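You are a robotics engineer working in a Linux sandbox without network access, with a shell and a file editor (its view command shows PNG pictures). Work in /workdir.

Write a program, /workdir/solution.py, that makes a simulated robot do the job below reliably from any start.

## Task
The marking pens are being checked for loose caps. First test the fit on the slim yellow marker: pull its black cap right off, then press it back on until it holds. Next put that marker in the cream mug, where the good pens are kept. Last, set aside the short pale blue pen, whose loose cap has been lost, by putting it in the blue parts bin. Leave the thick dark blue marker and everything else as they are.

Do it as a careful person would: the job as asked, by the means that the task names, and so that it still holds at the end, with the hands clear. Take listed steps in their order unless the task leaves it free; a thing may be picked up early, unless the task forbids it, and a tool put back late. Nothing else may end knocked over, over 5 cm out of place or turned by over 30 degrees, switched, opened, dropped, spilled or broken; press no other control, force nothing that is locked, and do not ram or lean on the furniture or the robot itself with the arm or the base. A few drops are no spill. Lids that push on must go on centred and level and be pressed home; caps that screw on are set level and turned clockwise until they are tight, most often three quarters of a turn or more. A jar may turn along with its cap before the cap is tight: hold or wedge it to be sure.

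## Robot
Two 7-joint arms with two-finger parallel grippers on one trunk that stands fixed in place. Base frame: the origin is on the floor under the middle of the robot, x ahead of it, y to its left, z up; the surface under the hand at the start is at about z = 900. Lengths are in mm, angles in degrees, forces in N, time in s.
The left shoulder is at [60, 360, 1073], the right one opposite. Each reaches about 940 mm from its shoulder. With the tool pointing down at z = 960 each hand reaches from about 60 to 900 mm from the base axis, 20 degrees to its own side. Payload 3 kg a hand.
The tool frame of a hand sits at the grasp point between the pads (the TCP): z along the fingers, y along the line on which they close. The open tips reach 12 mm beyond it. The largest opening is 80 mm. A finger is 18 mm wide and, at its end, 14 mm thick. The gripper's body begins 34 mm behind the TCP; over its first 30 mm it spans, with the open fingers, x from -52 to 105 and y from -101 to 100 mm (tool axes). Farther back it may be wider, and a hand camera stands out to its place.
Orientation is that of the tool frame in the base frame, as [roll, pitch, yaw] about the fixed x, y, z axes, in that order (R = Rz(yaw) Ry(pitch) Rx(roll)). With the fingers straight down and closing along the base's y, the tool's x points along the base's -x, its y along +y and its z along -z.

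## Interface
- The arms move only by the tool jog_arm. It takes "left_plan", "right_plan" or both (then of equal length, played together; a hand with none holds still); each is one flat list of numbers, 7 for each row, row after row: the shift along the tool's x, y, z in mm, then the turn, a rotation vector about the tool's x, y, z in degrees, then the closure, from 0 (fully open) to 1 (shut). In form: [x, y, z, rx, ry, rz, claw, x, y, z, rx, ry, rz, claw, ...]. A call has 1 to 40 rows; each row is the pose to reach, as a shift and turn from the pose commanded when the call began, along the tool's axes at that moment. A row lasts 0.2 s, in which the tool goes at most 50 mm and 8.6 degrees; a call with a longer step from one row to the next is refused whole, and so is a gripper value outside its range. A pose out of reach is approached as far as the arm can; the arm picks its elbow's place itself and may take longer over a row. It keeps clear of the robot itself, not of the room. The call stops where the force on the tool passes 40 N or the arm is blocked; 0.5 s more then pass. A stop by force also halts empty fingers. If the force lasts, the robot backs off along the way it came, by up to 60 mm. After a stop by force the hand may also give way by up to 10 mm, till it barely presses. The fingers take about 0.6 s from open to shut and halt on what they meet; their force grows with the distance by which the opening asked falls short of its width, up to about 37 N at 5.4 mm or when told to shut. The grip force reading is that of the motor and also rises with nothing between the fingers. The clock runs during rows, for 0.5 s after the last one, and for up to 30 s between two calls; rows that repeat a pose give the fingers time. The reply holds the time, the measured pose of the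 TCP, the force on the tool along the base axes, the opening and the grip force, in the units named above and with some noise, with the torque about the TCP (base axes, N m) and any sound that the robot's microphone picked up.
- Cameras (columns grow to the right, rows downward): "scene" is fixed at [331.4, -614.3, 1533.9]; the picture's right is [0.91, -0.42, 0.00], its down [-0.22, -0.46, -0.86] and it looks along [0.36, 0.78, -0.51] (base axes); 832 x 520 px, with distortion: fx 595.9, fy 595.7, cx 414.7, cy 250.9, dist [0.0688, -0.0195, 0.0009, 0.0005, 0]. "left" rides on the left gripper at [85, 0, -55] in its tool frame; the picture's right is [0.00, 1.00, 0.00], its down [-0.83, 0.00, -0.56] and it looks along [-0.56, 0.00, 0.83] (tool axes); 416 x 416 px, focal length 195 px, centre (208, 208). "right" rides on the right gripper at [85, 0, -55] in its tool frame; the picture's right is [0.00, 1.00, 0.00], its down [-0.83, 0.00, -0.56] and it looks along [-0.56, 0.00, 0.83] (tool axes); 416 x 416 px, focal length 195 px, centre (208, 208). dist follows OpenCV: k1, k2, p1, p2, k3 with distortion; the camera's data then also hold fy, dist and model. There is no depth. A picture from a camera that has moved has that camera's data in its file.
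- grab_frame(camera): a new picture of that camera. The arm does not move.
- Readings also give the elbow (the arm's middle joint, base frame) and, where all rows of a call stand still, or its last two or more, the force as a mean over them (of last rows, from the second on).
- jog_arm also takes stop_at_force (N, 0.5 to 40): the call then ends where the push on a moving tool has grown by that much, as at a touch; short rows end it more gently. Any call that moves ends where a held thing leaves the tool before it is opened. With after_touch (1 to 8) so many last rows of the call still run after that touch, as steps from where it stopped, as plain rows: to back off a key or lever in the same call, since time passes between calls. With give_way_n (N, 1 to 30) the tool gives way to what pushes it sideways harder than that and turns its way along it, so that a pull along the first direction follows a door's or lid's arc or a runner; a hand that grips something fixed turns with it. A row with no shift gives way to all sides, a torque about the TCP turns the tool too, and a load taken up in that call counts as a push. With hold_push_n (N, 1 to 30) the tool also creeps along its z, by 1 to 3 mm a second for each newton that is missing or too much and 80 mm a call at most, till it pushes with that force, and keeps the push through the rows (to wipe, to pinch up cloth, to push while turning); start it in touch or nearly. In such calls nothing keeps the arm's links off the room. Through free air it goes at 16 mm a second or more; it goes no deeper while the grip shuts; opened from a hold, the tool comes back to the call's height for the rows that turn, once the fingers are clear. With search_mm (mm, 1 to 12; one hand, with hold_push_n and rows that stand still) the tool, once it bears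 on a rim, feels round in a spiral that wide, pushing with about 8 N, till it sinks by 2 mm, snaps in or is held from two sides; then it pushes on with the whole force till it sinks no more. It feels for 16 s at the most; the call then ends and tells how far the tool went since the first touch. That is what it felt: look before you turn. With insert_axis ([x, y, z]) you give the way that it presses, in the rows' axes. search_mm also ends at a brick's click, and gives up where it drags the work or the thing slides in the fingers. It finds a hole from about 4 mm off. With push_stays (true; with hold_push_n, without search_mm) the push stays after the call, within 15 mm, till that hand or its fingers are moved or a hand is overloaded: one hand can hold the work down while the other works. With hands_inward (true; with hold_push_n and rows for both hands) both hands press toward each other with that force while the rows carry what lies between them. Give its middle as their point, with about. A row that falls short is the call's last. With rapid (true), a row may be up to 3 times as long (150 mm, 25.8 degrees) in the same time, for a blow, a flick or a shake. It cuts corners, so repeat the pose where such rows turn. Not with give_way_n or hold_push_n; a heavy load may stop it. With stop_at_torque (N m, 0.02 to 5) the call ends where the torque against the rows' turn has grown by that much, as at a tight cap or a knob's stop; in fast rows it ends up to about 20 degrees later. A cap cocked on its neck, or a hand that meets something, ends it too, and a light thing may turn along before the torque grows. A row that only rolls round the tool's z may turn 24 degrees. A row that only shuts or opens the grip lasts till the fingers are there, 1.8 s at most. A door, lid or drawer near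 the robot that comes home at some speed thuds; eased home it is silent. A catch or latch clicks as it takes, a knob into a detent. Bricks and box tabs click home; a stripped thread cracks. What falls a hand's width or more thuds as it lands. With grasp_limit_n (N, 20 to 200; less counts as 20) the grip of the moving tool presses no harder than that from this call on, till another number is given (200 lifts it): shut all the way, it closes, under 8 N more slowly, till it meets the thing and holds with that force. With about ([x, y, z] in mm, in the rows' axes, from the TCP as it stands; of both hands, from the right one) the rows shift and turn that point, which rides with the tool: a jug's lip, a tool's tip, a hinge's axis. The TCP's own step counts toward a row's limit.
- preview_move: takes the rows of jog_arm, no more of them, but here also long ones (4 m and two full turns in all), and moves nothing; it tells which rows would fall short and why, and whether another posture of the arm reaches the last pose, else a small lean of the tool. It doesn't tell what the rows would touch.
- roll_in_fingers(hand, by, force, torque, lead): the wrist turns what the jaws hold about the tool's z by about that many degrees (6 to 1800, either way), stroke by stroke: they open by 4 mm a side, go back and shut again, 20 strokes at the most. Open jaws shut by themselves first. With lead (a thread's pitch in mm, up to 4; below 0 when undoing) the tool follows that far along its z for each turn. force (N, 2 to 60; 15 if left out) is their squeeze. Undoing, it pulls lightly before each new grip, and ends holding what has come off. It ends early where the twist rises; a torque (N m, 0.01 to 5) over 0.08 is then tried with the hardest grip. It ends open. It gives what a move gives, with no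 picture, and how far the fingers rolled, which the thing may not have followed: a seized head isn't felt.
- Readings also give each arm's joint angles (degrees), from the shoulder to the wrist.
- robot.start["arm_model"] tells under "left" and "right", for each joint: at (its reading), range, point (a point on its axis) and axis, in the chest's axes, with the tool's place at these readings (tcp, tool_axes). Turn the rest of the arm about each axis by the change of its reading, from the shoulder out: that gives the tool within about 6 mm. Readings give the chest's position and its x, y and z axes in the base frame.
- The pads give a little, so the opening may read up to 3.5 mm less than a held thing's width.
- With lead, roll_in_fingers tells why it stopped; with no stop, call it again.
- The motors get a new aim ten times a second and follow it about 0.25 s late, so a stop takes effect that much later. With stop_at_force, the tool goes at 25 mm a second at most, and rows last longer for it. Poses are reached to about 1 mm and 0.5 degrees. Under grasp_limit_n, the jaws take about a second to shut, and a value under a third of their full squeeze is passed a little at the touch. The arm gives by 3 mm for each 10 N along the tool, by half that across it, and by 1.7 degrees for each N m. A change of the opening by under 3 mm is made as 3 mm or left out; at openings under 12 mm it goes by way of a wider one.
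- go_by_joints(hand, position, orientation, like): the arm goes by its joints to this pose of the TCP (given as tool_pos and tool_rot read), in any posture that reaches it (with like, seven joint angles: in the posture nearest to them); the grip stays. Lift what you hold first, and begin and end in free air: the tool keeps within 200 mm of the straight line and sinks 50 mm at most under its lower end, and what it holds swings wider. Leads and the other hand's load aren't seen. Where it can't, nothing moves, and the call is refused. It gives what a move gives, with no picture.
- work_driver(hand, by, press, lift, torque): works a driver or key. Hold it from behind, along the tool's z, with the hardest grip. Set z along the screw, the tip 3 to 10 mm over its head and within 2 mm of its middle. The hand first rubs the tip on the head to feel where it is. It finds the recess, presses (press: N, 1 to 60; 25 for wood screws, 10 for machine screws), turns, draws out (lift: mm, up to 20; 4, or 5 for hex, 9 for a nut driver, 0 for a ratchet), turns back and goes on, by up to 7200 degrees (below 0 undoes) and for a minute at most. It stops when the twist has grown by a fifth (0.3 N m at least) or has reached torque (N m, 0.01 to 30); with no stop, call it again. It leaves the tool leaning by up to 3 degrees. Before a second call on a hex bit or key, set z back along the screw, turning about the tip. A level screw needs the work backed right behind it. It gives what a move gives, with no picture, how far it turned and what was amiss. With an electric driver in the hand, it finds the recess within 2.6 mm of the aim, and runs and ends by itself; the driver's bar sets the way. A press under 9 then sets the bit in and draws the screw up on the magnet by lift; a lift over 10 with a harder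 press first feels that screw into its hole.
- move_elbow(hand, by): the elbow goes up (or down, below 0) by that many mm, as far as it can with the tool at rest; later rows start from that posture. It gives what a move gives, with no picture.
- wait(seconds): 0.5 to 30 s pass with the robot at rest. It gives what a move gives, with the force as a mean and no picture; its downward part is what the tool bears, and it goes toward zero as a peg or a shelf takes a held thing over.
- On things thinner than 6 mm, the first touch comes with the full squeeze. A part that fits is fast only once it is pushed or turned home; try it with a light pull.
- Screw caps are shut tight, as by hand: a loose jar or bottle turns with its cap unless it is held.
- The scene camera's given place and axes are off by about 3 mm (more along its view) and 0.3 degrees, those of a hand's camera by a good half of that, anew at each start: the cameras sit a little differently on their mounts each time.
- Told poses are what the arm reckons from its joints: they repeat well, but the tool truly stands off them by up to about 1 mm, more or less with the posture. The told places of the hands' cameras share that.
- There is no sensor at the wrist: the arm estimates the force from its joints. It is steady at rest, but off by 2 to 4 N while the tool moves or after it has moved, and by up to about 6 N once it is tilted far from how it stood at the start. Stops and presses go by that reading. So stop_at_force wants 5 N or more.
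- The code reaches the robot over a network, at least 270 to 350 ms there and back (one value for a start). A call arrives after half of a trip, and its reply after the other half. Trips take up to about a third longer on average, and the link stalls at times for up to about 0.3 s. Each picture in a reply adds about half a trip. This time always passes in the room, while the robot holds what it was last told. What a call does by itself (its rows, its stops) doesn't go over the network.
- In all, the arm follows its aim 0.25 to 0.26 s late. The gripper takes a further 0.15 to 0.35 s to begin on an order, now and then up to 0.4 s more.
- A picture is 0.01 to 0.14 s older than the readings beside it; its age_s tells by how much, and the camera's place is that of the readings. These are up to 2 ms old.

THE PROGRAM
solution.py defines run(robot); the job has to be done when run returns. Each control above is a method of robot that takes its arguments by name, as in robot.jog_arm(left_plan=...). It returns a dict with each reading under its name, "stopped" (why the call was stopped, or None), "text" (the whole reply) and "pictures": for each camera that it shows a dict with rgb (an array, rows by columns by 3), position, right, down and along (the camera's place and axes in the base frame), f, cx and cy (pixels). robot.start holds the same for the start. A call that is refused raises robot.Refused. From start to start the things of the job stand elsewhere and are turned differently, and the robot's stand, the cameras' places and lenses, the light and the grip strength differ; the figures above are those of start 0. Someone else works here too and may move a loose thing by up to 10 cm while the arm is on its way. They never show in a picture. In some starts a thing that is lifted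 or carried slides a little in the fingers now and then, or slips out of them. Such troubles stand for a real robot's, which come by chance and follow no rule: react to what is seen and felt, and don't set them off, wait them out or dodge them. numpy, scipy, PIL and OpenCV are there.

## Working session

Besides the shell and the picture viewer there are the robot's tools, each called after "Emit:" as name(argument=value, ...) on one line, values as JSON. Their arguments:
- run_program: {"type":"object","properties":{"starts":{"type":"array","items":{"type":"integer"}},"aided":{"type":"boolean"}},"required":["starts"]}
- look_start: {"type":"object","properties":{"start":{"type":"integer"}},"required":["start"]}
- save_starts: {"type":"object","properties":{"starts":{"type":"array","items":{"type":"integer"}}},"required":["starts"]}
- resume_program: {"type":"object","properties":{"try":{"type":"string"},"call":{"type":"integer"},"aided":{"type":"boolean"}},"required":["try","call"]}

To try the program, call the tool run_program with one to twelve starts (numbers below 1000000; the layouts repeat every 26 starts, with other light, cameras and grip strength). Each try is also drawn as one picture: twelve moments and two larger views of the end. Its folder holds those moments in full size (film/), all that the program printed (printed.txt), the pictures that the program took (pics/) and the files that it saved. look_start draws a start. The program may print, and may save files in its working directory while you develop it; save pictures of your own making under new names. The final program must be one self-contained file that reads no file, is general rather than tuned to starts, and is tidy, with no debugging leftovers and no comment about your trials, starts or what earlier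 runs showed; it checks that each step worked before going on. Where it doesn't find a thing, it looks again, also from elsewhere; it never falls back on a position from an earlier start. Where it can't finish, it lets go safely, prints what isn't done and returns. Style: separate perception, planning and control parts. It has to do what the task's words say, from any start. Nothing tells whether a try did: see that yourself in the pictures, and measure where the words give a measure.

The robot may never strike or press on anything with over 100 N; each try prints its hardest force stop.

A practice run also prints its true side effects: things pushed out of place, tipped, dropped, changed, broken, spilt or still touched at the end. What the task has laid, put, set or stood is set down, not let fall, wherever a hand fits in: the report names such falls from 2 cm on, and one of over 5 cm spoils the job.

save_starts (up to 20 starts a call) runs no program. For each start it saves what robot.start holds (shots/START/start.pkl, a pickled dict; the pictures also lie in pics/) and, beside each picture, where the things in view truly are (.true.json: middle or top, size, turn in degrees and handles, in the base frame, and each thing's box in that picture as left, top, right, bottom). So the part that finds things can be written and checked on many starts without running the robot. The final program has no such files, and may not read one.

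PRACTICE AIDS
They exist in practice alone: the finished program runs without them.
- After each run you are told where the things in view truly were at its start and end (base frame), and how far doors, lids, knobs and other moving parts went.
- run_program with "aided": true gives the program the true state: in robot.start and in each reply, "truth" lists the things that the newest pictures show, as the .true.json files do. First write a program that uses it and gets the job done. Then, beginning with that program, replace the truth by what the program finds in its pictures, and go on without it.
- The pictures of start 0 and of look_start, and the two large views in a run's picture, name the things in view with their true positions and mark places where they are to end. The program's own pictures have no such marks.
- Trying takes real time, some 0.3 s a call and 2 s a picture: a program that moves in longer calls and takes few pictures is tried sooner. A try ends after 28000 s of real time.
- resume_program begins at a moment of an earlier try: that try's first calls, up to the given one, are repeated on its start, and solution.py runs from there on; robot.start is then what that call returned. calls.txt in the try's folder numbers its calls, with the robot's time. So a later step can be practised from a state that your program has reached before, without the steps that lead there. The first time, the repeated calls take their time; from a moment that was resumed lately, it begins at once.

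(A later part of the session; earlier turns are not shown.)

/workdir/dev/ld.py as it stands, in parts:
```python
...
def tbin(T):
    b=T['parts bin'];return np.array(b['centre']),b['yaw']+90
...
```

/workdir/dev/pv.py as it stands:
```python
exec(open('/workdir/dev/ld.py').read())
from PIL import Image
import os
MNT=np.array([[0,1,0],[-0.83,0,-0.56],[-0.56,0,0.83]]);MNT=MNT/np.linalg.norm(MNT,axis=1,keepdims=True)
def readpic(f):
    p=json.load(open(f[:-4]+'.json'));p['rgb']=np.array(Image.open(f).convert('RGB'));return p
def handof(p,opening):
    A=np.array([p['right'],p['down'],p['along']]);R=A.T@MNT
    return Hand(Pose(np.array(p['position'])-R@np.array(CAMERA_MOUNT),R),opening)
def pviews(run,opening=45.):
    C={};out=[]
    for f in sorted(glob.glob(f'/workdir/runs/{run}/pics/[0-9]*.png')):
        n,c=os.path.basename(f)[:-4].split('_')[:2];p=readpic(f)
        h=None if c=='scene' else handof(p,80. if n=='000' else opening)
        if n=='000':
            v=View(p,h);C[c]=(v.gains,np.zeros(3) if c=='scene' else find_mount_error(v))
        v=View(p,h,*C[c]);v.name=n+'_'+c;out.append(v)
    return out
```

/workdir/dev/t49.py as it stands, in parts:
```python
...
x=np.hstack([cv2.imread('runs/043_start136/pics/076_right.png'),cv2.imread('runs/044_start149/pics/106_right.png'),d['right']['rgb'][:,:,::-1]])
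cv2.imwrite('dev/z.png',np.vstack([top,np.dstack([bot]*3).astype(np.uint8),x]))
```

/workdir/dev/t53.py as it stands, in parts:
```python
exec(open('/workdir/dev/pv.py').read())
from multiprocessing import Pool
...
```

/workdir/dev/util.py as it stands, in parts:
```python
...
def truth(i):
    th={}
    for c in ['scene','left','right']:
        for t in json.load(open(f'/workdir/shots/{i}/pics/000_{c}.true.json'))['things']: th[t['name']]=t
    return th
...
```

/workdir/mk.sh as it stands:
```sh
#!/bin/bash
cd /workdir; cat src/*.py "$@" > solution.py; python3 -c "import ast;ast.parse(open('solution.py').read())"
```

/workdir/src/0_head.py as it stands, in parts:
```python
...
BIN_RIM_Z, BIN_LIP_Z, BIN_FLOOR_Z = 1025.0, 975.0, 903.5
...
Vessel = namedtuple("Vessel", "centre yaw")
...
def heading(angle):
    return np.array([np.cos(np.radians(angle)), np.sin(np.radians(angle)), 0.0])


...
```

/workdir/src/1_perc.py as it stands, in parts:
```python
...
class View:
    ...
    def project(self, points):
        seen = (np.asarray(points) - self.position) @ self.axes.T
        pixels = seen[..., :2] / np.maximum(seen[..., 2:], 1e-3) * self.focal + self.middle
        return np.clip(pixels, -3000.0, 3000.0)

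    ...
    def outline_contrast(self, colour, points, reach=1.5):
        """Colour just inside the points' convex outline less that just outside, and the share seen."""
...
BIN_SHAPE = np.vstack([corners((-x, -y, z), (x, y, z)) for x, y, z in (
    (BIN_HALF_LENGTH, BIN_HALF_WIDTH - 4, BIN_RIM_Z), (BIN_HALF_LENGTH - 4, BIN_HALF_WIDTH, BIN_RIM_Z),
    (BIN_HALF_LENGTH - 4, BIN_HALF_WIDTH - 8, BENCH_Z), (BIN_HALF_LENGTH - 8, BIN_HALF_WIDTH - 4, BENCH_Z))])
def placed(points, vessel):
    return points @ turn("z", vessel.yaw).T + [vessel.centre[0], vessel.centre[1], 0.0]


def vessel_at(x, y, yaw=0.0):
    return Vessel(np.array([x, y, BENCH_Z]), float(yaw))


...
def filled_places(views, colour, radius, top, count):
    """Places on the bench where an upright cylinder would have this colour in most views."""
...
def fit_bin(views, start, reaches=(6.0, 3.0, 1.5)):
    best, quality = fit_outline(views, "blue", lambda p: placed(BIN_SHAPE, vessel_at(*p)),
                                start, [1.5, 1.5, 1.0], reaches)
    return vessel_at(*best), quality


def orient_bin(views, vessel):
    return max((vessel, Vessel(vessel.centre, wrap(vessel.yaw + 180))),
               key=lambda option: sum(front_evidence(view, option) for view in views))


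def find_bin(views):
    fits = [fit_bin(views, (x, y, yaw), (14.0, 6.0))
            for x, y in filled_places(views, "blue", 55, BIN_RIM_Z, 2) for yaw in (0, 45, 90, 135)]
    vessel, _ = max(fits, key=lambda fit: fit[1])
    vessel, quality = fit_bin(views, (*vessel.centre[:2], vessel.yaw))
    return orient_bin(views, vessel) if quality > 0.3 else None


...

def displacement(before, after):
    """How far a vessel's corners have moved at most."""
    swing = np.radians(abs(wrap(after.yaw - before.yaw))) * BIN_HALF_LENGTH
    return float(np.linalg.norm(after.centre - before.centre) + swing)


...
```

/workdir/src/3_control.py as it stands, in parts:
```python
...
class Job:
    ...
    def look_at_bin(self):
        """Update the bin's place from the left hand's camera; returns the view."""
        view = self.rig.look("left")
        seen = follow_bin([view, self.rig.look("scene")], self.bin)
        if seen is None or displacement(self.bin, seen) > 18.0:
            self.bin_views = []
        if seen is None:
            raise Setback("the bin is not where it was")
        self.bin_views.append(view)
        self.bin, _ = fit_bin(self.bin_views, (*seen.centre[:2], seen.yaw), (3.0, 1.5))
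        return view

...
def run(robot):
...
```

Emit:
run_program(starts=[699,698,724,627,506,646,716,633,702,537,609,718], aided=false)

```text
start 699: the program ran to its end; ended at 182 s after 81 calls; force stops 0; side effects: none; picture: runs/053_start699/film.png
truly, at the start (base frame, mm): bullet marker middle [660.0, 18.0, 908.0], turned -90.0 degrees; mug middle [704.0, 162.0, 947.0], turned 90.0 degrees; flux pen middle [582.0, -129.0, 910.0], turned -67.0 degrees; parts bin middle [900.0, 70.0, 962.0], turned -90.0 degrees; paint marker middle [567.0, 249.0, 912.0], turned -91.0 degrees; paint marker cap middle [605.0, 273.0, 912.0], turned -136.0 degrees; kitchen scale tare button middle [714.0, -235.0, 919.0], slid to -0.0 (shut 0.0, open 2.0); aluminium block middle [660.0, -340.0, 915.0], turned -90.0 degrees; spray bottle trigger middle [933.0, 460.0, 1125.0], turned to -0.0 degrees (shut 0.0, open 20.0)
truly, at the end (base frame, mm): bullet marker middle [704.0, 147.0, 951.0], turned 137.0 degrees; mug middle [704.0, 162.0, 947.0], turned 90.0 degrees; flux pen middle [838.0, 91.0, 914.0], turned 91.0 degrees; parts bin middle [900.0, 70.0, 962.0], turned -90.0 degrees; paint marker middle [567.0, 249.0, 912.0], turned -91.0 degrees; paint marker cap middle [605.0, 273.0, 912.0], turned -136.0 degrees; bullet marker cap middle [704.0, 147.0, 986.0], turned 136.0 degrees
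truly, parts that move: kitchen scale tare button slides from 0 (shut) to 2 (open) mm: -0 at the start, -0 to -0 on the way, -0 at the end; spray bottle trigger turns from 0 (shut) to 20 (open) degrees: -0 at the start, -0 to -0 on the way, -0 at the end
The job is done.

start 698: the program ran to its end; ended at 183 s after 81 calls; force stops 0; side effects: none; picture: runs/053_start698/film.png
truly, at the start (base frame, mm): bullet marker middle [610.0, 68.0, 908.0], turned -90.0 degrees; mug middle [591.0, 448.0, 947.0], turned -148.0 degrees; flux pen middle [532.0, -79.0, 910.0], turned -67.0 degrees; parts bin middle [850.0, 120.0, 962.0], turned -90.0 degrees; spray bottle trigger middle [883.0, 510.0, 1125.0], turned to -0.0 degrees (shut 0.0, open 20.0); paint marker cap middle [555.0, 323.0, 912.0], turned -136.0 degrees; desk fan vanes middle [787.0, 714.0, 1165.0], turned to 0.0 degrees (shut 0.0, open 180.0); paint marker middle [517.0, 299.0, 912.0], turned -91.0 degrees
truly, at the end (base frame, mm): mug middle [591.0, 448.0, 947.0], turned -148.0 degrees; flux pen middle [885.0, 146.0, 914.0], turned -50.0 degrees; parts bin middle [850.0, 120.0, 962.0], turned -90.0 degrees; bullet marker cap middle [608.0, 459.0, 986.0], turned 134.0 degrees; paint marker middle [517.0, 299.0, 912.0], turned -91.0 degrees; paint marker cap middle [555.0, 323.0, 912.0], turned -136.0 degrees; aluminium block middle [610.0, -290.0, 915.0], turned -90.0 degrees
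truly, parts that move: spray bottle trigger turns from 0 (shut) to 20 (open) degrees: -0 at the start, -0 to -0 on the way, -0 at the end; desk fan vanes turns from 0 (shut) to 180 (open) degrees: 0 at the start, 0 to 0 on the way, 0 at the end; desk fan speed dial turns from 0 (shut) to 120 (open) degrees: 0 at the start, 0 to 0 on the way, 0 at the end; kitchen scale tare button slides from 0 (shut) to 2 (open) mm: -0 at the start, -0 to -0 on the way, -0 at the end
The job is done.

start 724: the program ran to its end; ended at 185 s after 80 calls; force stops 0; side effects: none; picture: runs/053_start724/film.png
truly, at the start (base frame, mm): bullet marker middle [610.0, 68.0, 908.0], turned -90.0 degrees; mug middle [591.0, 448.0, 947.0], turned -148.0 degrees; flux pen middle [532.0, -79.0, 910.0], turned -67.0 degrees; parts bin middle [850.0, 120.0, 962.0], turned -90.0 degrees; paint marker cap middle [555.0, 323.0, 912.0], turned -136.0 degrees; paint marker middle [517.0, 299.0, 912.0], turned -91.0 degrees; kitchen scale tare button middle [664.0, -185.0, 919.0], slid to -0.0 (shut 0.0, open 2.0); spray bottle trigger middle [883.0, 510.0, 1125.0], turned to -0.0 degrees (shut 0.0, open 20.0); bullet marker cap middle [642.0, 83.0, 908.0], turned -134.0 degrees; sponge middle [750.0, 480.0, 916.0]; kitchen scale middle [750.0, -130.0, 909.0], turned -90.0 degrees; desk fan vanes middle [787.0, 714.0, 1165.0], turned to 0.0 degrees (shut 0.0, open 180.0); aluminium block middle [610.0, -290.0, 915.0], turned -90.0 degrees; guide rail middle [580.0, 650.0, 907.0], turned -90.0 degrees; sanding block middle [780.0, 320.0, 915.0], turned -85.0 degrees
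truly, at the end (base frame, mm): mug middle [591.0, 448.0, 947.0], turned -148.0 degrees; flux pen middle [900.0, 139.0, 914.0], turned -57.0 degrees; parts bin middle [850.0, 120.0, 962.0], turned -90.0 degrees; bullet marker cap middle [605.0, 460.0, 986.0], turned 135.0 degrees; paint marker middle [517.0, 299.0, 912.0], turned -91.0 degrees; paint marker cap middle [555.0, 323.0, 912.0], turned -136.0 degrees; aluminium block middle [610.0, -290.0, 915.0], turned -90.0 degrees
truly, parts that move: kitchen scale tare button slides from 0 (shut) to 2 (open) mm: -0 at the start, -0 to -0 on the way, -0 at the end; spray bottle trigger turns from 0 (shut) to 20 (open) degrees: -0 at the start, -0 to -0 on the way, -0 at the end; desk fan vanes turns from 0 (shut) to 180 (open) degrees: 0 at the start, 0 to 0 on the way, 0 at the end; desk fan speed dial turns from 0 (shut) to 120 (open) degrees: 0 at the start, 0 to 0 on the way, 0 at the end
The job is done.

start 627: the program ran to its end; ended at 179 s after 80 calls; force stops 0; side effects: none; picture: runs/053_start627/film.png
truly, at the start (base frame, mm): bullet marker middle [610.0, -32.0, 908.0], turned -90.0 degrees; mug middle [677.0, 200.0, 947.0], turned 98.0 degrees; flux pen middle [532.0, -179.0, 910.0], turned -67.0 degrees; parts bin middle [850.0, 20.0, 962.0], turned -90.0 degrees; spray bottle trigger middle [883.0, 410.0, 1125.0], turned to -0.0 degrees (shut 0.0, open 20.0); desk fan vanes middle [787.0, 614.0, 1165.0], turned to 0.0 degrees (shut 0.0, open 180.0); paint marker cap middle [555.0, 223.0, 912.0], turned -136.0 degrees; sponge middle [750.0, 380.0, 916.0]; paint marker middle [517.0, 199.0, 912.0], turned -91.0 degrees; sanding block middle [780.0, 220.0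, 915.0], turned -85.0 degrees; spray bottle middle [920.0, 410.0, 1035.0], turned 0.0 degrees; guide rail middle [580.0, 550.0, 907.0], turned -90.0 degrees; desk fan speed dial middle [761.0, 602.0, 947.0], turned to 0.0 degrees (shut 0.0, open 120.0); desk fan middle [824.0, 632.0, 1099.0], turned -65.0 degrees
truly, at the end (base frame, mm): bullet marker middle [679.0, 184.0, 951.0], turned 136.0 degrees; mug middle [677.0, 200.0, 947.0], turned 98.0 degrees; flux pen middle [881.0, 18.0, 914.0], turned -65.0 degrees; parts bin middle [850.0, 20.0, 962.0], turned -90.0 degrees; bullet marker cap middle [679.0, 184.0, 986.0], turned 136.0 degrees; paint marker cap middle [555.0, 223.0, 912.0], turned -136.0 degrees; paint marker middle [517.0, 199.0, 912.0], turned -91.0 degrees; spray bottle trigger middle [883.0, 410.0, 1125.0], turned to -0.0 degrees (shut 0.0, open 20.0); guide rail middle [580.0, 550.0, 907.0], turned -90.0 degrees; sponge middle [750.0, 380.0, 916.0]; desk fan vanes middle [787.0, 614.0, 1165.0], turned to 0.0 degrees (shut 0.0, open 180.0)
truly, parts that move: spray bottle trigger turns from 0 (shut) to 20 (open) degrees: -0 at the start, -0 to -0 on the way, -0 at the end; desk fan vanes turns from 0 (shut) to 180 (open) degrees: 0 at the start, 0 to 0 on the way, 0 at the end; desk fan speed dial turns from 0 (shut) to 120 (open) degrees: 0 at the start, 0 to 0 on the way, 0 at the end; kitchen scale tare button slides from 0 (shut) to 2 (open) mm: -0 at the start, -0 to -0 on the way, -0 at the end
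The job is done.

start 506: the program ran to its end; ended at 182 s after 81 calls; force stops 0; side effects: none; picture: runs/053_start506/film.png
truly, at the start (base frame, mm): bullet marker middle [660.0, 18.0, 908.0], turned -90.0 degrees; mug middle [666.0, 389.0, 947.0], turned 4.0 degrees; flux pen middle [582.0, -129.0, 910.0], turned -67.0 degrees; parts bin middle [887.0, 47.0, 962.0], turned -74.0 degrees; paint marker middle [567.0, 249.0, 912.0], turned -91.0 degrees
truly, at the end (base frame, mm): mug middle [666.0, 389.0, 947.0], turned 4.0 degrees; flux pen middle [840.0, 42.0, 914.0], turned -16.0 degrees; parts bin middle [887.0, 47.0, 962.0], turned -74.0 degrees; bullet marker cap middle [648.0, 390.0, 986.0], turned 136.0 degrees; paint marker middle [567.0, 249.0, 912.0], turned -91.0 degrees; paint marker cap middle [605.0, 273.0, 912.0], turned -136.0 degrees
truly, parts that move: spray bottle trigger turns from 0 (shut) to 20 (open) degrees: -0 at the start, -0 to -0 on the way, -0 at the end; desk fan vanes turns from 0 (shut) to 180 (open) degrees: 0 at the start, 0 to 0 on the way, 0 at the end; desk fan speed dial turns from 0 (shut) to 120 (open) degrees: 0 at the start, 0 to 0 on the way, 0 at the end; kitchen scale tare button slides from 0 (shut) to 2 (open) mm: -0 at the start, -0 to -0 on the way, -0 at the end
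The job is done.

start 646: the program ran to its end; ended at 223 s after 97 calls; force stops 0; side effects: none; picture: runs/053_start646/film.png
truly, at the start (base frame, mm): bullet marker middle [610.0, 68.0, 908.0], turned -90.0 degrees; mug middle [591.0, 448.0, 947.0], turned -148.0 degrees; flux pen middle [532.0, -79.0, 910.0], turned -67.0 degrees; parts bin middle [850.0, 120.0, 962.0], turned -90.0 degrees; paint marker cap middle [555.0, 323.0, 912.0], turned -136.0 degrees; paint marker middle [517.0, 299.0, 912.0], turned -91.0 degrees; spray bottle trigger middle [883.0, 510.0, 1125.0], turned to -0.0 degrees (shut 0.0, open 20.0); desk fan vanes middle [787.0, 714.0, 1165.0], turned to 0.0 degrees (shut 0.0, open 180.0); sponge middle [750.0, 480.0, 916.0]; guide rail middle [580.0, 650.0, 907.0], turned -90.0 degrees; kitchen scale tare button middle [664.0, -185.0, 919.0], slid to -0.0 (shut 0.0, open 2.0); sanding block middle [780.0, 320.0, 915.0], turned -85.0 degrees
truly, at the end (base frame, mm): mug middle [591.0, 448.0, 947.0], turned -148.0 degrees; flux pen middle [827.0, 98.0, 914.0], turned 164.0 degrees; parts bin middle [850.0, 120.0, 962.0], turned -90.0 degrees; bullet marker cap middle [606.0, 460.0, 986.0], turned 136.0 degrees; paint marker middle [517.0, 299.0, 912.0], turned -91.0 degrees; paint marker cap middle [555.0, 323.0, 912.0], turned -136.0 degrees; aluminium block middle [610.0, -290.0, 915.0], turned -90.0 degrees
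truly, parts that move: spray bottle trigger turns from 0 (shut) to 20 (open) degrees: -0 at the start, -0 to -0 on the way, -0 at the end; desk fan vanes turns from 0 (shut) to 180 (open) degrees: 0 at the start, 0 to 0 on the way, 0 at the end; kitchen scale tare button slides from 0 (shut) to 2 (open) mm: -0 at the start, -0 to -0 on the way, -0 at the end; desk fan speed dial turns from 0 (shut) to 120 (open) degrees: 0 at the start, 0 to 0 on the way, 0 at the end
The job is done.

start 716: the program ran to its end; ended at 182 s after 80 calls; force stops 0; side effects: none; picture: runs/053_start716/film.png
truly, at the start (base frame, mm): bullet marker middle [660.0, 18.0, 908.0], turned -90.0 degrees; mug middle [510.0, 92.0, 947.0], turned -66.0 degrees; flux pen middle [582.0, -129.0, 910.0], turned -67.0 degrees; parts bin middle [900.0, 70.0, 962.0], turned -90.0 degrees; paint marker middle [567.0, 249.0, 912.0], turned -91.0 degrees; paint marker cap middle [605.0, 273.0, 912.0], turned -136.0 degrees; bullet marker cap middle [692.0, 33.0, 908.0], turned -134.0 degrees; sanding block middle [830.0, 270.0, 915.0], turned -85.0 degrees
truly, at the end (base frame, mm): bullet marker middle [505.0, 110.0, 951.0], turned 135.0 degrees; mug middle [510.0, 92.0, 947.0], turned -66.0 degrees; flux pen middle [871.0, 74.0, 914.0], turned -67.0 degrees; parts bin middle [900.0, 70.0, 962.0], turned -90.0 degrees; bullet marker cap middle [505.0, 110.0, 986.0], turned 135.0 degrees; paint marker middle [567.0, 249.0, 912.0], turned -91.0 degrees; paint marker cap middle [605.0, 273.0, 912.0], turned -136.0 degrees
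truly, parts that move: kitchen scale tare button slides from 0 (shut) to 2 (open) mm: -0 at the start, -0 to -0 on the way, -0 at the end; spray bottle trigger turns from 0 (shut) to 20 (open) degrees: -0 at the start, -0 to -0 on the way, -0 at the end
The job is done.

start 633: the program ran to its end; ended at 323 s after 144 calls; force stops 0; side effects: none; picture: runs/053_start633/film.png
truly, at the start (base frame, mm): bullet marker middle [660.0, -32.0, 908.0], turned -90.0 degrees; mug middle [617.0, 81.0, 947.0], turned -15.0 degrees; flux pen middle [582.0, -179.0, 910.0], turned -67.0 degrees; parts bin middle [885.0, 10.0, 962.0], turned -111.0 degrees; kitchen scale tare button middle [714.0, -285.0, 919.0], slid to -0.0 (shut 0.0, open 2.0); aluminium block middle [660.0, -390.0, 915.0], turned -90.0 degrees; kitchen scale middle [800.0, -230.0, 909.0], turned -90.0 degrees; bullet marker cap middle [692.0, -17.0, 908.0], turned -134.0 degrees; paint marker middle [567.0, 199.0, 912.0], turned -91.0 degrees
truly, at the end (base frame, mm): bullet marker middle [602.0, 89.0, 951.0], turned 125.0 degrees; mug middle [617.0, 81.0, 947.0], turned -15.0 degrees; flux pen middle [850.0, 23.0, 914.0], turned 106.0 degrees; parts bin middle [885.0, 10.0, 962.0], turned -111.0 degrees; bullet marker cap middle [602.0, 89.0, 986.0], turned 125.0 degrees; paint marker middle [567.0, 199.0, 912.0], turned -91.0 degrees; paint marker cap middle [605.0, 223.0, 912.0], turned -136.0 degrees
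truly, parts that move: kitchen scale tare button slides from 0 (shut) to 2 (open) mm: -0 at the start, -0 to -0 on the way, -0 at the end; spray bottle trigger turns from 0 (shut) to 20 (open) degrees: -0 at the start, -0 to -0 on the way, -0 at the end
Setback: the bin is not where it was.
The job is done.

start 702: the program ran to its end; ended at 182 s after 80 calls; force stops 0; side effects: flux pen was let fall 3 cm into its place; picture: runs/053_start702/film.png
truly, at the start (base frame, mm): bullet marker middle [660.0, 18.0, 908.0], turned -90.0 degrees; mug middle [715.0, 121.0, 947.0], turned 93.0 degrees; flux pen middle [582.0, -129.0, 910.0], turned -67.0 degrees; parts bin middle [900.0, 70.0, 962.0], turned -90.0 degrees; kitchen scale tare button middle [714.0, -235.0, 919.0], slid to -0.0 (shut 0.0, open 2.0); paint marker cap middle [605.0, 273.0, 912.0], turned -136.0 degrees; paint marker middle [567.0, 249.0, 912.0], turned -91.0 degrees; aluminium block middle [660.0, -340.0, 915.0], turned -90.0 degrees; spray bottle trigger middle [933.0, 460.0, 1125.0], turned to -0.0 degrees (shut 0.0, open 20.0); kitchen scale middle [800.0, -180.0, 909.0], turned -90.0 degrees
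truly, at the end (base frame, mm): bullet marker middle [713.0, 102.0, 951.0], turned 164.0 degrees; mug middle [715.0, 121.0, 947.0], turned 93.0 degrees; flux pen middle [886.0, 97.0, 914.0], turned -135.0 degrees; parts bin middle [900.0, 70.0, 962.0], turned -90.0 degrees; paint marker middle [567.0, 249.0, 912.0], turned -91.0 degrees; paint marker cap middle [605.0, 273.0, 912.0], turned -136.0 degrees; bullet marker cap middle [713.0, 102.0, 986.0], turned 165.0 degrees
truly, parts that move: kitchen scale tare button slides from 0 (shut) to 2 (open) mm: -0 at the start, -0 to -0 on the way, -0 at the end; spray bottle trigger turns from 0 (shut) to 20 (open) degrees: -0 at the start, -0 to -0 on the way, -0 at the end
The job is done.

start 537: the program ran to its end; ended at 193 s after 84 calls; force stops 0; side effects: none; picture: runs/053_start537/film.png
truly, at the start (base frame, mm): bullet marker middle [610.0, -32.0, 908.0], turned -90.0 degrees; mug middle [482.0, 323.0, 947.0], turned -159.0 degrees; flux pen middle [532.0, -179.0, 910.0], turned -67.0 degrees; parts bin middle [818.0, 19.0, 962.0], turned -120.0 degrees; paint marker middle [517.0, 199.0, 912.0], turned -91.0 degrees; paint marker cap middle [555.0, 223.0, 912.0], turned -136.0 degrees; kitchen scale tare button middle [664.0, -285.0, 919.0], slid to -0.0 (shut 0.0, open 2.0); bullet marker cap middle [642.0, -17.0, 908.0], turned -134.0 degrees; kitchen scale middle [750.0, -230.0, 909.0], turned -90.0 degrees; aluminium block middle [610.0, -390.0, 915.0], turned -90.0 degrees
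truly, at the end (base frame, mm): bullet marker middle [500.0, 330.0, 951.0], turned 136.0 degrees; mug middle [482.0, 323.0, 947.0], turned -159.0 degrees; flux pen middle [845.0, -21.0, 914.0], turned 14.0 degrees; parts bin middle [818.0, 19.0, 962.0], turned -120.0 degrees; bullet marker cap middle [500.0, 330.0, 986.0], turned 136.0 degrees; paint marker cap middle [555.0, 223.0, 912.0], turned -136.0 degrees; paint marker middle [517.0, 199.0, 912.0], turned -91.0 degrees; spray bottle trigger middle [883.0, 410.0, 1125.0], turned to -0.0 degrees (shut 0.0, open 20.0); sponge middle [750.0, 380.0, 916.0]
truly, parts that move: kitchen scale tare button slides from 0 (shut) to 2 (open) mm: -0 at the start, -0 to -0 on the way, -0 at the end; spray bottle trigger turns from 0 (shut) to 20 (open) degrees: -0 at the start, -0 to -0 on the way, -0 at the end; desk fan vanes turns from 0 (shut) to 180 (open) degrees: 0 at the start, 0 to 0 on the way, 0 at the end; desk fan speed dial turns from 0 (shut) to 120 (open) degrees: 0 at the start, 0 to 0 on the way, 0 at the end
The job is done.

start 609: the program ran to its end; ended at 425 s after 206 calls; force stops 0; side effects: none; picture: runs/053_start609/film.png
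truly, at the start (base frame, mm): bullet marker middle [610.0, -32.0, 908.0], turned -90.0 degrees; mug middle [605.0, 339.0, 947.0], turned 129.0 degrees; flux pen middle [532.0, -179.0, 910.0], turned -67.0 degrees; parts bin middle [832.0, 18.0, 962.0], turned -180.0 degrees; kitchen scale tare button middle [664.0, -285.0, 919.0], slid to -0.0 (shut 0.0, open 2.0); aluminium block middle [610.0, -390.0, 915.0], turned -90.0 degrees; paint marker middle [517.0, 199.0, 912.0], turned -91.0 degrees; paint marker cap middle [555.0, 223.0, 912.0], turned -136.0 degrees; kitchen scale middle [750.0, -230.0, 909.0], turned -90.0 degrees
truly, at the end (base frame, mm): bullet marker middle [618.0, 325.0, 951.0], turned 151.0 degrees; mug middle [605.0, 339.0, 947.0], turned 129.0 degrees; flux pen middle [867.0, 79.0, 914.0], turned 135.0 degrees; parts bin middle [832.0, 18.0, 962.0], turned -180.0 degrees; bullet marker cap middle [618.0, 325.0, 986.0], turned 151.0 degrees; paint marker cap middle [555.0, 223.0, 912.0], turned -136.0 degrees; paint marker middle [517.0, 199.0, 912.0], turned -91.0 degrees; spray bottle trigger middle [883.0, 410.0, 1125.0], turned to -0.0 degrees (shut 0.0, open 20.0); sponge middle [750.0, 380.0, 916.0]
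truly, parts that move: kitchen scale tare button slides from 0 (shut) to 2 (open) mm: -0 at the start, -0 to -0 on the way, -0 at the end; spray bottle trigger turns from 0 (shut) to 20 (open) degrees: -0 at the start, -0 to -0 on the way, -0 at the end; desk fan vanes turns from 0 (shut) to 180 (open) degrees: 0 at the start, 0 to 0 on the way, 0 at the end; desk fan speed dial turns from 0 (shut) to 120 (open) degrees: 0 at the start, 0 to 0 on the way, 0 at the end; top side bench drawer slides from 0 (shut) to 420 (open) mm: -0 at the start, -0 to -0 on the way, -0 at the end
Setback: a move was stopped (stopped in row 3 (left hand): the held thing left the tool; the commanded pose is now the measured one).
Setback: a move was stopped (stopped in row 6 (left hand): the held thing left the tool; the commanded pose is now the measured one).
Setback: a move was stopped (stopped in row 15 (right hand): the held thing left the tool; the commanded pose is now the measured one).
Setback: a move was stopped (stopped in row 7 (right hand): the held thing left the tool; the commanded pose is now the measured one).
The job is done.

start 718: the program ran to its end; ended at 195 s after 90 calls; force stops 0; side effects: none; picture: runs/053_start718/film.png
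truly, at the start (base frame, mm): bullet marker middle [660.0, 68.0, 908.0], turned -90.0 degrees; mug middle [628.0, 203.0, 947.0], turned -1.0 degrees; flux pen middle [582.0, -79.0, 910.0], turned -67.0 degrees; parts bin middle [869.0, 143.0, 962.0], turned -75.0 degrees; paint marker middle [567.0, 299.0, 912.0], turned -91.0 degrees; paint marker cap middle [605.0, 323.0, 912.0], turned -136.0 degrees; kitchen scale tare button middle [714.0, -185.0, 919.0], slid to -0.0 (shut 0.0, open 2.0); aluminium block middle [660.0, -290.0, 915.0], turned -90.0 degrees
truly, at the end (base frame, mm): bullet marker middle [608.0, 207.0, 951.0], turned 136.0 degrees; mug middle [628.0, 203.0, 947.0], turned -1.0 degrees; flux pen middle [884.0, 159.0, 914.0], turned -41.0 degrees; parts bin middle [869.0, 143.0, 962.0], turned -75.0 degrees; bullet marker cap middle [608.0, 207.0, 986.0], turned 135.0 degrees; paint marker middle [567.0, 299.0, 912.0], turned -91.0 degrees; paint marker cap middle [605.0, 323.0, 912.0], turned -136.0 degrees
truly, parts that move: kitchen scale tare button slides from 0 (shut) to 2 (open) mm: -0 at the start, -0 to -0 on the way, -0 at the end; spray bottle trigger turns from 0 (shut) to 20 (open) degrees: -0 at the start, -0 to -0 on the way, -0 at the end
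The job is done.
```

```bash
cd /workdir && cat > dev/t55.py <<'E'
exec(open('/workdir/dev/pv.py').read())
from multiprocessing import Pool
np.set_printoptions(precision=2)
def one(run):
    i=int(run.split('start')[1]);c,y=tbin(truth(i%26));V=pviews(run,25.);out=[]
    for a,b in zip(V[3:],V[4:]):
        if a.name.endswith('left') and b.name.endswith('scene'):
            f,q=fit_bin([a,b],(c[0]+3,c[1]-3,y));S=[fit_bin([v],(c[0]+3,c[1]-3,y)) for v in(a,b)]
            out.append((round(q,2),run,a.name,'err %.0f'%displacement(f,vessel_at(c[0],c[1],y)),[(round(s[1],2),round(displacement(s[0],vessel_at(c[0],c[1],y))),round(v.outline_contrast('blue',placed(BIN_SHAPE,f),3.)[1],2)) for s,v in zip(S,(a,b))]))
    return out
with Pool(2) as P: R=sorted(sum(P.map(one,[r for r in sorted(os.listdir('runs')) if r[:3] in('039','044','053')],1),[]))
for r in R[:12]: print(str(r).replace('np.float64',''))
print(np.percentile([r[0] for r in R],[5,25,50]),len(R))
ims=[]
for r in R[:3]:
    n=int(r[2][:3]);ims.append(np.hstack([cv2.imread(f'runs/{r[1]}/pics/{r[2]}.png'),cv2.resize(cv2.imread(f'runs/{r[1]}/pics/{n+1:03d}_scene.png'),(666,416))]))
cv2.imwrite('dev/z.png',np.vstack(ims))
E
time python3 dev/t55.py
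```

```text
((0.31), '053_start633', '105_left', 'err 2', [((0.67), 4, 0.88), ((0.64), 18, 1.0)])
((0.35), '053_start633', '059_left', 'err 20', [((0.83), 4, 0.89), ((0.64), 18, 1.0)])
((0.36), '053_start633', '167_left', 'err 5', [((0.76), 5, 0.89), ((0.62), 19, 1.0)])
((0.37), '053_start633', '132_left', 'err 3', [((0.75), 4, 0.83), ((0.65), 18, 1.0)])
((0.37), '053_start633', '175_left', 'err 3', [((0.77), 2, 0.82), ((0.65), 18, 1.0)])
((0.38), '039_start115', '114_left', 'err 6', [((0.71), 2, 0.9), ((0.71), 9, 1.0)])
((0.38), '039_start115', '214_left', 'err 3', [((0.71), 3, 0.91), ((0.7), 9, 1.0)])
((0.39), '039_start115', '144_left', 'err 6', [((0.71), 3, 0.91), ((0.71), 9, 1.0)])
((0.4), '053_start718', '105_left', 'err 4', [((0.41), 17, 0.79), ((0.78), 10, 1.0)])
((0.43), '039_start115', '207_left', 'err 9', [((0.5), 4, 0.55), ((0.65), 9, 1.0)])
((0.43), '044_start145', '102_left', 'err 19', [((0.54), 19, 0.88), ((0.64), 8, 1.0)])
((0.44), '039_start127', '102_left', 'err 3', [((0.81), 4, 0.82), ((0.74), 10, 1.0)])
[0.38 0.51 0.6 ] 117
real	0m31.518s
user	0m53.154s
sys	0m7.003s
```

View /workdir/dev/z.png

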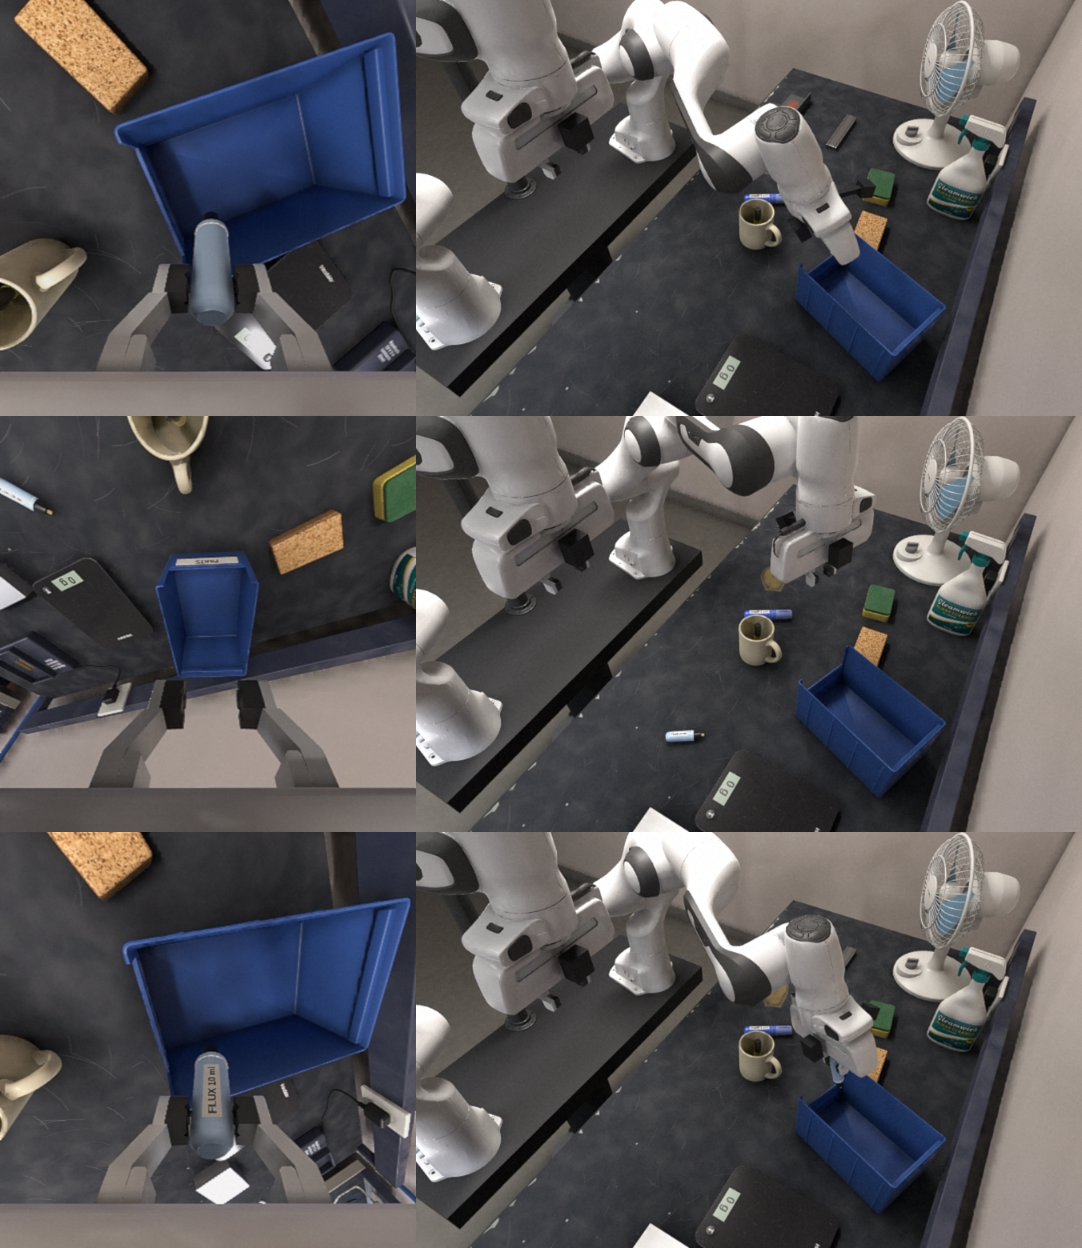

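```bash
cd /workdir && python3 - <<'E'
p='src/1_perc.py'
s=open(p).read()
old=s[s.index('def find_bin(views):'):s.index('def displacement(')]
new='''def shows_bin(views, vessel):
    """Whether the bin fits all views fairly or, as the cameras disagree a little, one of them well."""
    start = (*vessel.centre[:2], vessel.yaw)
    return fit_bin(views, start, (1.5,))[1] > 0.3 or any(fit_bin([view], start)[1] > 0.5 for view in views)


def find_bin(views):
    fits = [fit_bin(views, (x, y, yaw), (14.0, 6.0))
            for x, y in filled_places(views, "blue", 55, BIN_RIM_Z, 2) for yaw in (0, 45, 90, 135)]
    vessel, _ = max(fits, key=lambda fit: fit[1])
    vessel, _ = fit_bin(views, (*vessel.centre[:2], vessel.yaw))
    return orient_bin(views, vessel) if shows_bin(views, vessel) else None


def follow_bin(views, known):
    """The bin near its known place, from which it may have been shifted but not turned round.

    The first view, which is the nearest, decides alone if it shows the bin clearly there."""
    vessel, quality = fit_bin(views[:1], (*known.centre[:2], known.yaw))
    if quality > 0.62:
        return vessel
    places = [known.centre[:2], *filled_places(views, "blue", 55, BIN_RIM_Z, 2)]
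    fits = [fit_bin(views, (*places[0], known.yaw))]
    fits += [fit_bin(views, (*place, known.yaw), (14.0, 6.0, 3.0, 1.5)) for place in places]
    vessel, _ = max(fits, key=lambda fit: fit[1] + 0.03 * (fit is fits[0]))
    return vessel if shows_bin(views, vessel) else None


'''
s=s.replace(old,new)
open(p,'w').write(s)
E
cat > dev/t56.py <<'E'
exec(open('/workdir/dev/pv.py').read())
from multiprocessing import Pool
np.set_printoptions(precision=2)
def one(run):
    i=int(run.split('start')[1]);c,y=tbin(truth(i%26));V=pviews(run,25.);out=[];T=vessel_at(c[0],c[1],y)
    rng=np.random.default_rng(i);known=find_bin(V[:3]);B=[];e0=displacement(known,T)
    for a,b in zip(V[3:],V[4:]):
        if a.name.endswith('left') and b.name.endswith('scene'):
            q=fit_bin([a],(*known.centre[:2],known.yaw))[1]
            seen=follow_bin([a,b],known)
            if seen is None: out.append((999,run,a.name,q,0,0,0));continue
            if displacement(known,seen)>18: B=[]
            B.append(a);known,_=fit_bin(B,(*seen.centre[:2],seen.yaw),(3.,1.5))
            off=rng.uniform(20,100)*heading(rng.uniform(0,360));m=follow_bin([a,b],Vessel(T.centre+off,y))
            out.append((round(displacement(known,T),1),run,a.name,round(q,2),round(e0),len(B),999 if m is None else round(displacement(m,T))))
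    return out
with Pool(2) as P: R=sorted(sum(P.map(one,[r for r in sorted(os.listdir('runs')) if r[:3] in('035','039','043','044','053')],1),[]))
for r in R[-8:]: print(str(r).replace('np.float64',''))
print(np.percentile([r[0] for r in R],[50,90,99]),len(R),'moved',np.percentile([r[6] for r in R],[50,90,97,100]))
print(str(sorted(R,key=lambda r:r[6])[-4:]).replace('np.float64',''))
E
time python3 dev/t56.py
```

```text
(5.0, '035_start110', '157_left', (0.56), 2, 4, 11)
(5.2, '035_start124', '092_left', (0.71), 7, 2, 3)
(5.3, '053_start702', '059_left', (0.74), 6, 1, 21)
(5.6, '043_start129', '105_left', (0.57), 3, 2, 4)
(5.6, '043_start135', '058_left', (0.84), 3, 1, 6)
(5.7, '043_start138', '058_left', (0.78), 7, 1, 5)
(5.8, '035_start124', '058_left', (0.83), 7, 1, 6)
(19.9, '044_start146', '060_left', (0.62), 11, 1, 10)
[2.5  3.88 5.71] 193 moved [  4.    11.    25.24 999.  ]
[(2.3, '035_start106', '058_left', (0.83), 4, 1, 27), (2.6, '044_start147', '092_left', (0.55), 2, 2, 43), (1.0, '044_start141', '100_left', (0.69), 6, 3, 80), (2.8, '043_start131', '124_left', (0.58), 4, 2, 999)]
real	1m49.541s
user	3m10.772s
sys	0m16.218s
```

```bash
cd /workdir && sed -i 's/    if quality > 0.62:/    if quality > 0.7:/' src/1_perc.py && python3 dev/t56.py && cat > dev/t57.py <<'E'
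exec(open('/workdir/dev/pv.py').read())
V={v.name:v for v in pviews('044_start146',25.)};a=V['060_left'];c,y=tbin(truth(146%26));T=vessel_at(c[0],c[1],y)
known=find_bin([V['000_'+k] for k in('left','right','scene')]);f,q=fit_bin([a],(*known.centre[:2],known.yaw));g,r=fit_bin([a],(*T.centre[:2],T.yaw))
print(known,f,q,g,r,T)
im=cv2.resize(cv2.imread('runs/044_start146/pics/060_left.png'),None,fx=2,fy=2)
for b,col in((f,(0,0,255)),(g,(0,255,0))): cv2.polylines(im,[cv2.convexHull((a.project(placed(BIN_SHAPE,b))*2+.5).round().astype(np.int32))],True,col)
cv2.imwrite('dev/z.png',im[150:650,150:700])
E
python3 dev/t57.py
```

```text
(5.0, '035_start110', '157_left', (0.56), 2, 4, 11)
(5.2, '035_start124', '092_left', (0.71), 7, 2, 3)
(5.3, '053_start702', '059_left', (0.74), 6, 1, 7)
(5.6, '043_start129', '105_left', (0.57), 3, 2, 4)
(5.6, '043_start135', '058_left', (0.84), 3, 1, 6)
(5.7, '043_start138', '058_left', (0.78), 7, 1, 5)
(5.8, '035_start124', '058_left', (0.83), 7, 1, 6)
(19.9, '044_start146', '060_left', (0.62), 11, 1, 10)
[2.5  3.8  5.71] 193 moved [  4.     9.    12.96 999.  ]
[(2.2, '035_start108', '102_left', (0.78), 6, 3, 27), (2.6, '044_start147', '092_left', (0.55), 2, 2, 43), (1.0, '044_start141', '100_left', (0.69), 6, 3, 80), (2.8, '043_start131', '124_left', (0.58), 4, 2, 999)]
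Vessel(centre=array([875.8, 148.5, 900. ]), yaw=13.75) Vessel(centre=array([886.5, 150.2, 900. ]), yaw=14.5) 0.6188196930752783 Vessel(centre=array([868.4, 145.2, 900. ]), yaw=15.375) 0.6585571167976156 Vessel(centre=array([869., 143., 900.]), yaw=15.0)
```

View /workdir/dev/z.png

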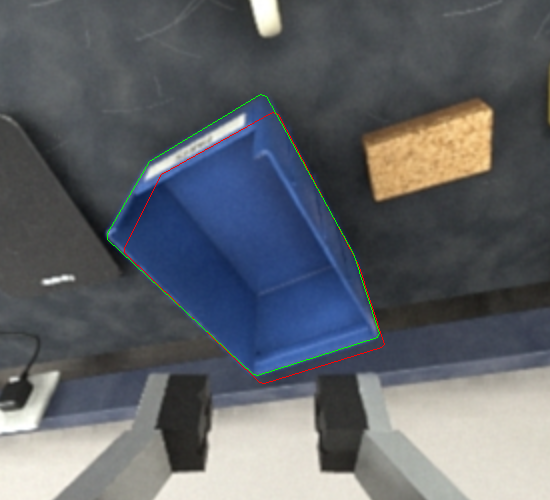

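```bash
cd /workdir && python3 - <<'E'
p='src/1_perc.py'
s=open(p).read()
s=s.replace('''def displacement(before, after):''','''def refine_bin(views, vessel):
    """The best of some fits begun along the bin's length, as its label's edge can pass for its own."""
    starts = [vessel.centre + shift * heading(vessel.yaw) for shift in (0.0, -15.0, 15.0)]
    fits = [fit_bin(views, (*start[:2], vessel.yaw), (3.0, 1.5)) for start in starts]
    return max(fits, key=lambda fit: fit[1])[0]


def displacement(before, after):''')
open(p,'w').write(s)
p='src/3_control.py'
s=open(p).read()
s=s.replace("self.bin, _ = fit_bin(self.bin_views, (*seen.centre[:2], seen.yaw), (3.0, 1.5))","self.bin = refine_bin(self.bin_views, seen)")
open(p,'w').write(s)
E
sed -i 's/known,_=fit_bin(B,(\*seen.centre\[:2\],seen.yaw),(3.,1.5))/known=refine_bin(B,seen)/' dev/t56.py; python3 dev/t56.py; ./mk.sh; awk 'length>110' solution.py | wc -l; md5sum solution.py
```

```text
(4.9, '035_start104', '059_left', (0.7), 5, 1, 6)
(4.9, '043_start135', '093_left', (0.55), 3, 2, 7)
(4.9, '043_start137', '093_left', (0.63), 8, 2, 9)
(5.4, '035_start124', '092_left', (0.71), 7, 2, 3)
(5.5, '043_start138', '058_left', (0.78), 7, 1, 5)
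(5.6, '043_start129', '105_left', (0.57), 3, 2, 4)
(5.6, '043_start135', '058_left', (0.84), 3, 1, 6)
(6.1, '035_start124', '058_left', (0.83), 7, 1, 6)
[2.5 3.8 5.6] 193 moved [  4.     9.    12.96 999.  ]
[(2.2, '035_start108', '102_left', (0.79), 6, 3, 27), (2.6, '044_start147', '092_left', (0.54), 2, 2, 43), (1.2, '044_start141', '100_left', (0.69), 6, 3, 80), (2.9, '043_start131', '124_left', (0.58), 4, 2, 999)]
0
05e85e74b1067cc89f3d047162fbaafd  solution.py
```

```bash
cd /workdir && time python3 dev/t42.py
```

```text
11 ['bullet marker [[-12.0, 8.0, 23]]']
14 ['flux pen [[0.0, -0.0, 34], [346.0, -314.0, -165]]']
17 ['mug 3 65']
509 ['bullet marker [[0.0, 4.0, 21], [-19.0, -7.0, 0]]']
523 ['mug 8 2']
537 ['mug 6 61']
557 ['bin 11 0']
558 ['flux pen [[-5.0, -15.0, 32]]']
607 ['flux pen [[-0.0, -2.0, 34], [24.0, 400.0, 29]]']
622 ['bin 11 0']
624 ['bin 16 1']
626 ['flux pen [[-2.0, -1.0, 34], [28.0, 405.0, 32]]']
629 ['bin 14 0', 'bullet marker [[-15.0, -0.0, 25]]', 'flux pen [[-14.0, -1.0, 34]]']
630 ['flux pen [[-2.0, -2.0, 32], [158.0, -129.0, 177]]']
633 ['flux pen [[-7.0, -13.0, 33]]']
641 ['mug 5 73']
663 ['bin 12 2']
672 ['mug 8 4', 'bullet marker [[7.0, -10.0, 25]]']
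679 ['bullet marker [[-12.0, 4.0, 25]]', 'flux pen [[-12.0, 1.0, 34]]']
685 ['bin 7 4']
696 ['flux pen [[9.0, -16.0, 34]]']
698 ['mug 3 156']
710 ['bin 10 0']
717 ['flux pen [[1.0, -2.0, 34], [151.0, -57.0, -94]]']
719 ['mug 3 81']
730 ['flux pen [[-2.0, -5.0, 33], [36.0, 421.0, 35]]']
['scene', 'right', 'left']
[[0.   0.   0.47 0.69 0.65 0.  ]
 [0.62 0.52 0.67 0.74 0.87 0.  ]
 [0.67 0.58 0.72 0.76 0.91 0.  ]
 [0.72 0.66 0.8  0.92 0.96 0.94]]
mug [[0.48 0.   0.34]
 [0.54 0.   0.51]
 [0.65 0.59 0.65]] level [[34.62 49.06 42.47]
 [54.06 63.98 65.14]
 [79.6  92.88 96.29]]
real	9m21.229s
user	17m18.231s
sys	0m34.221s
```

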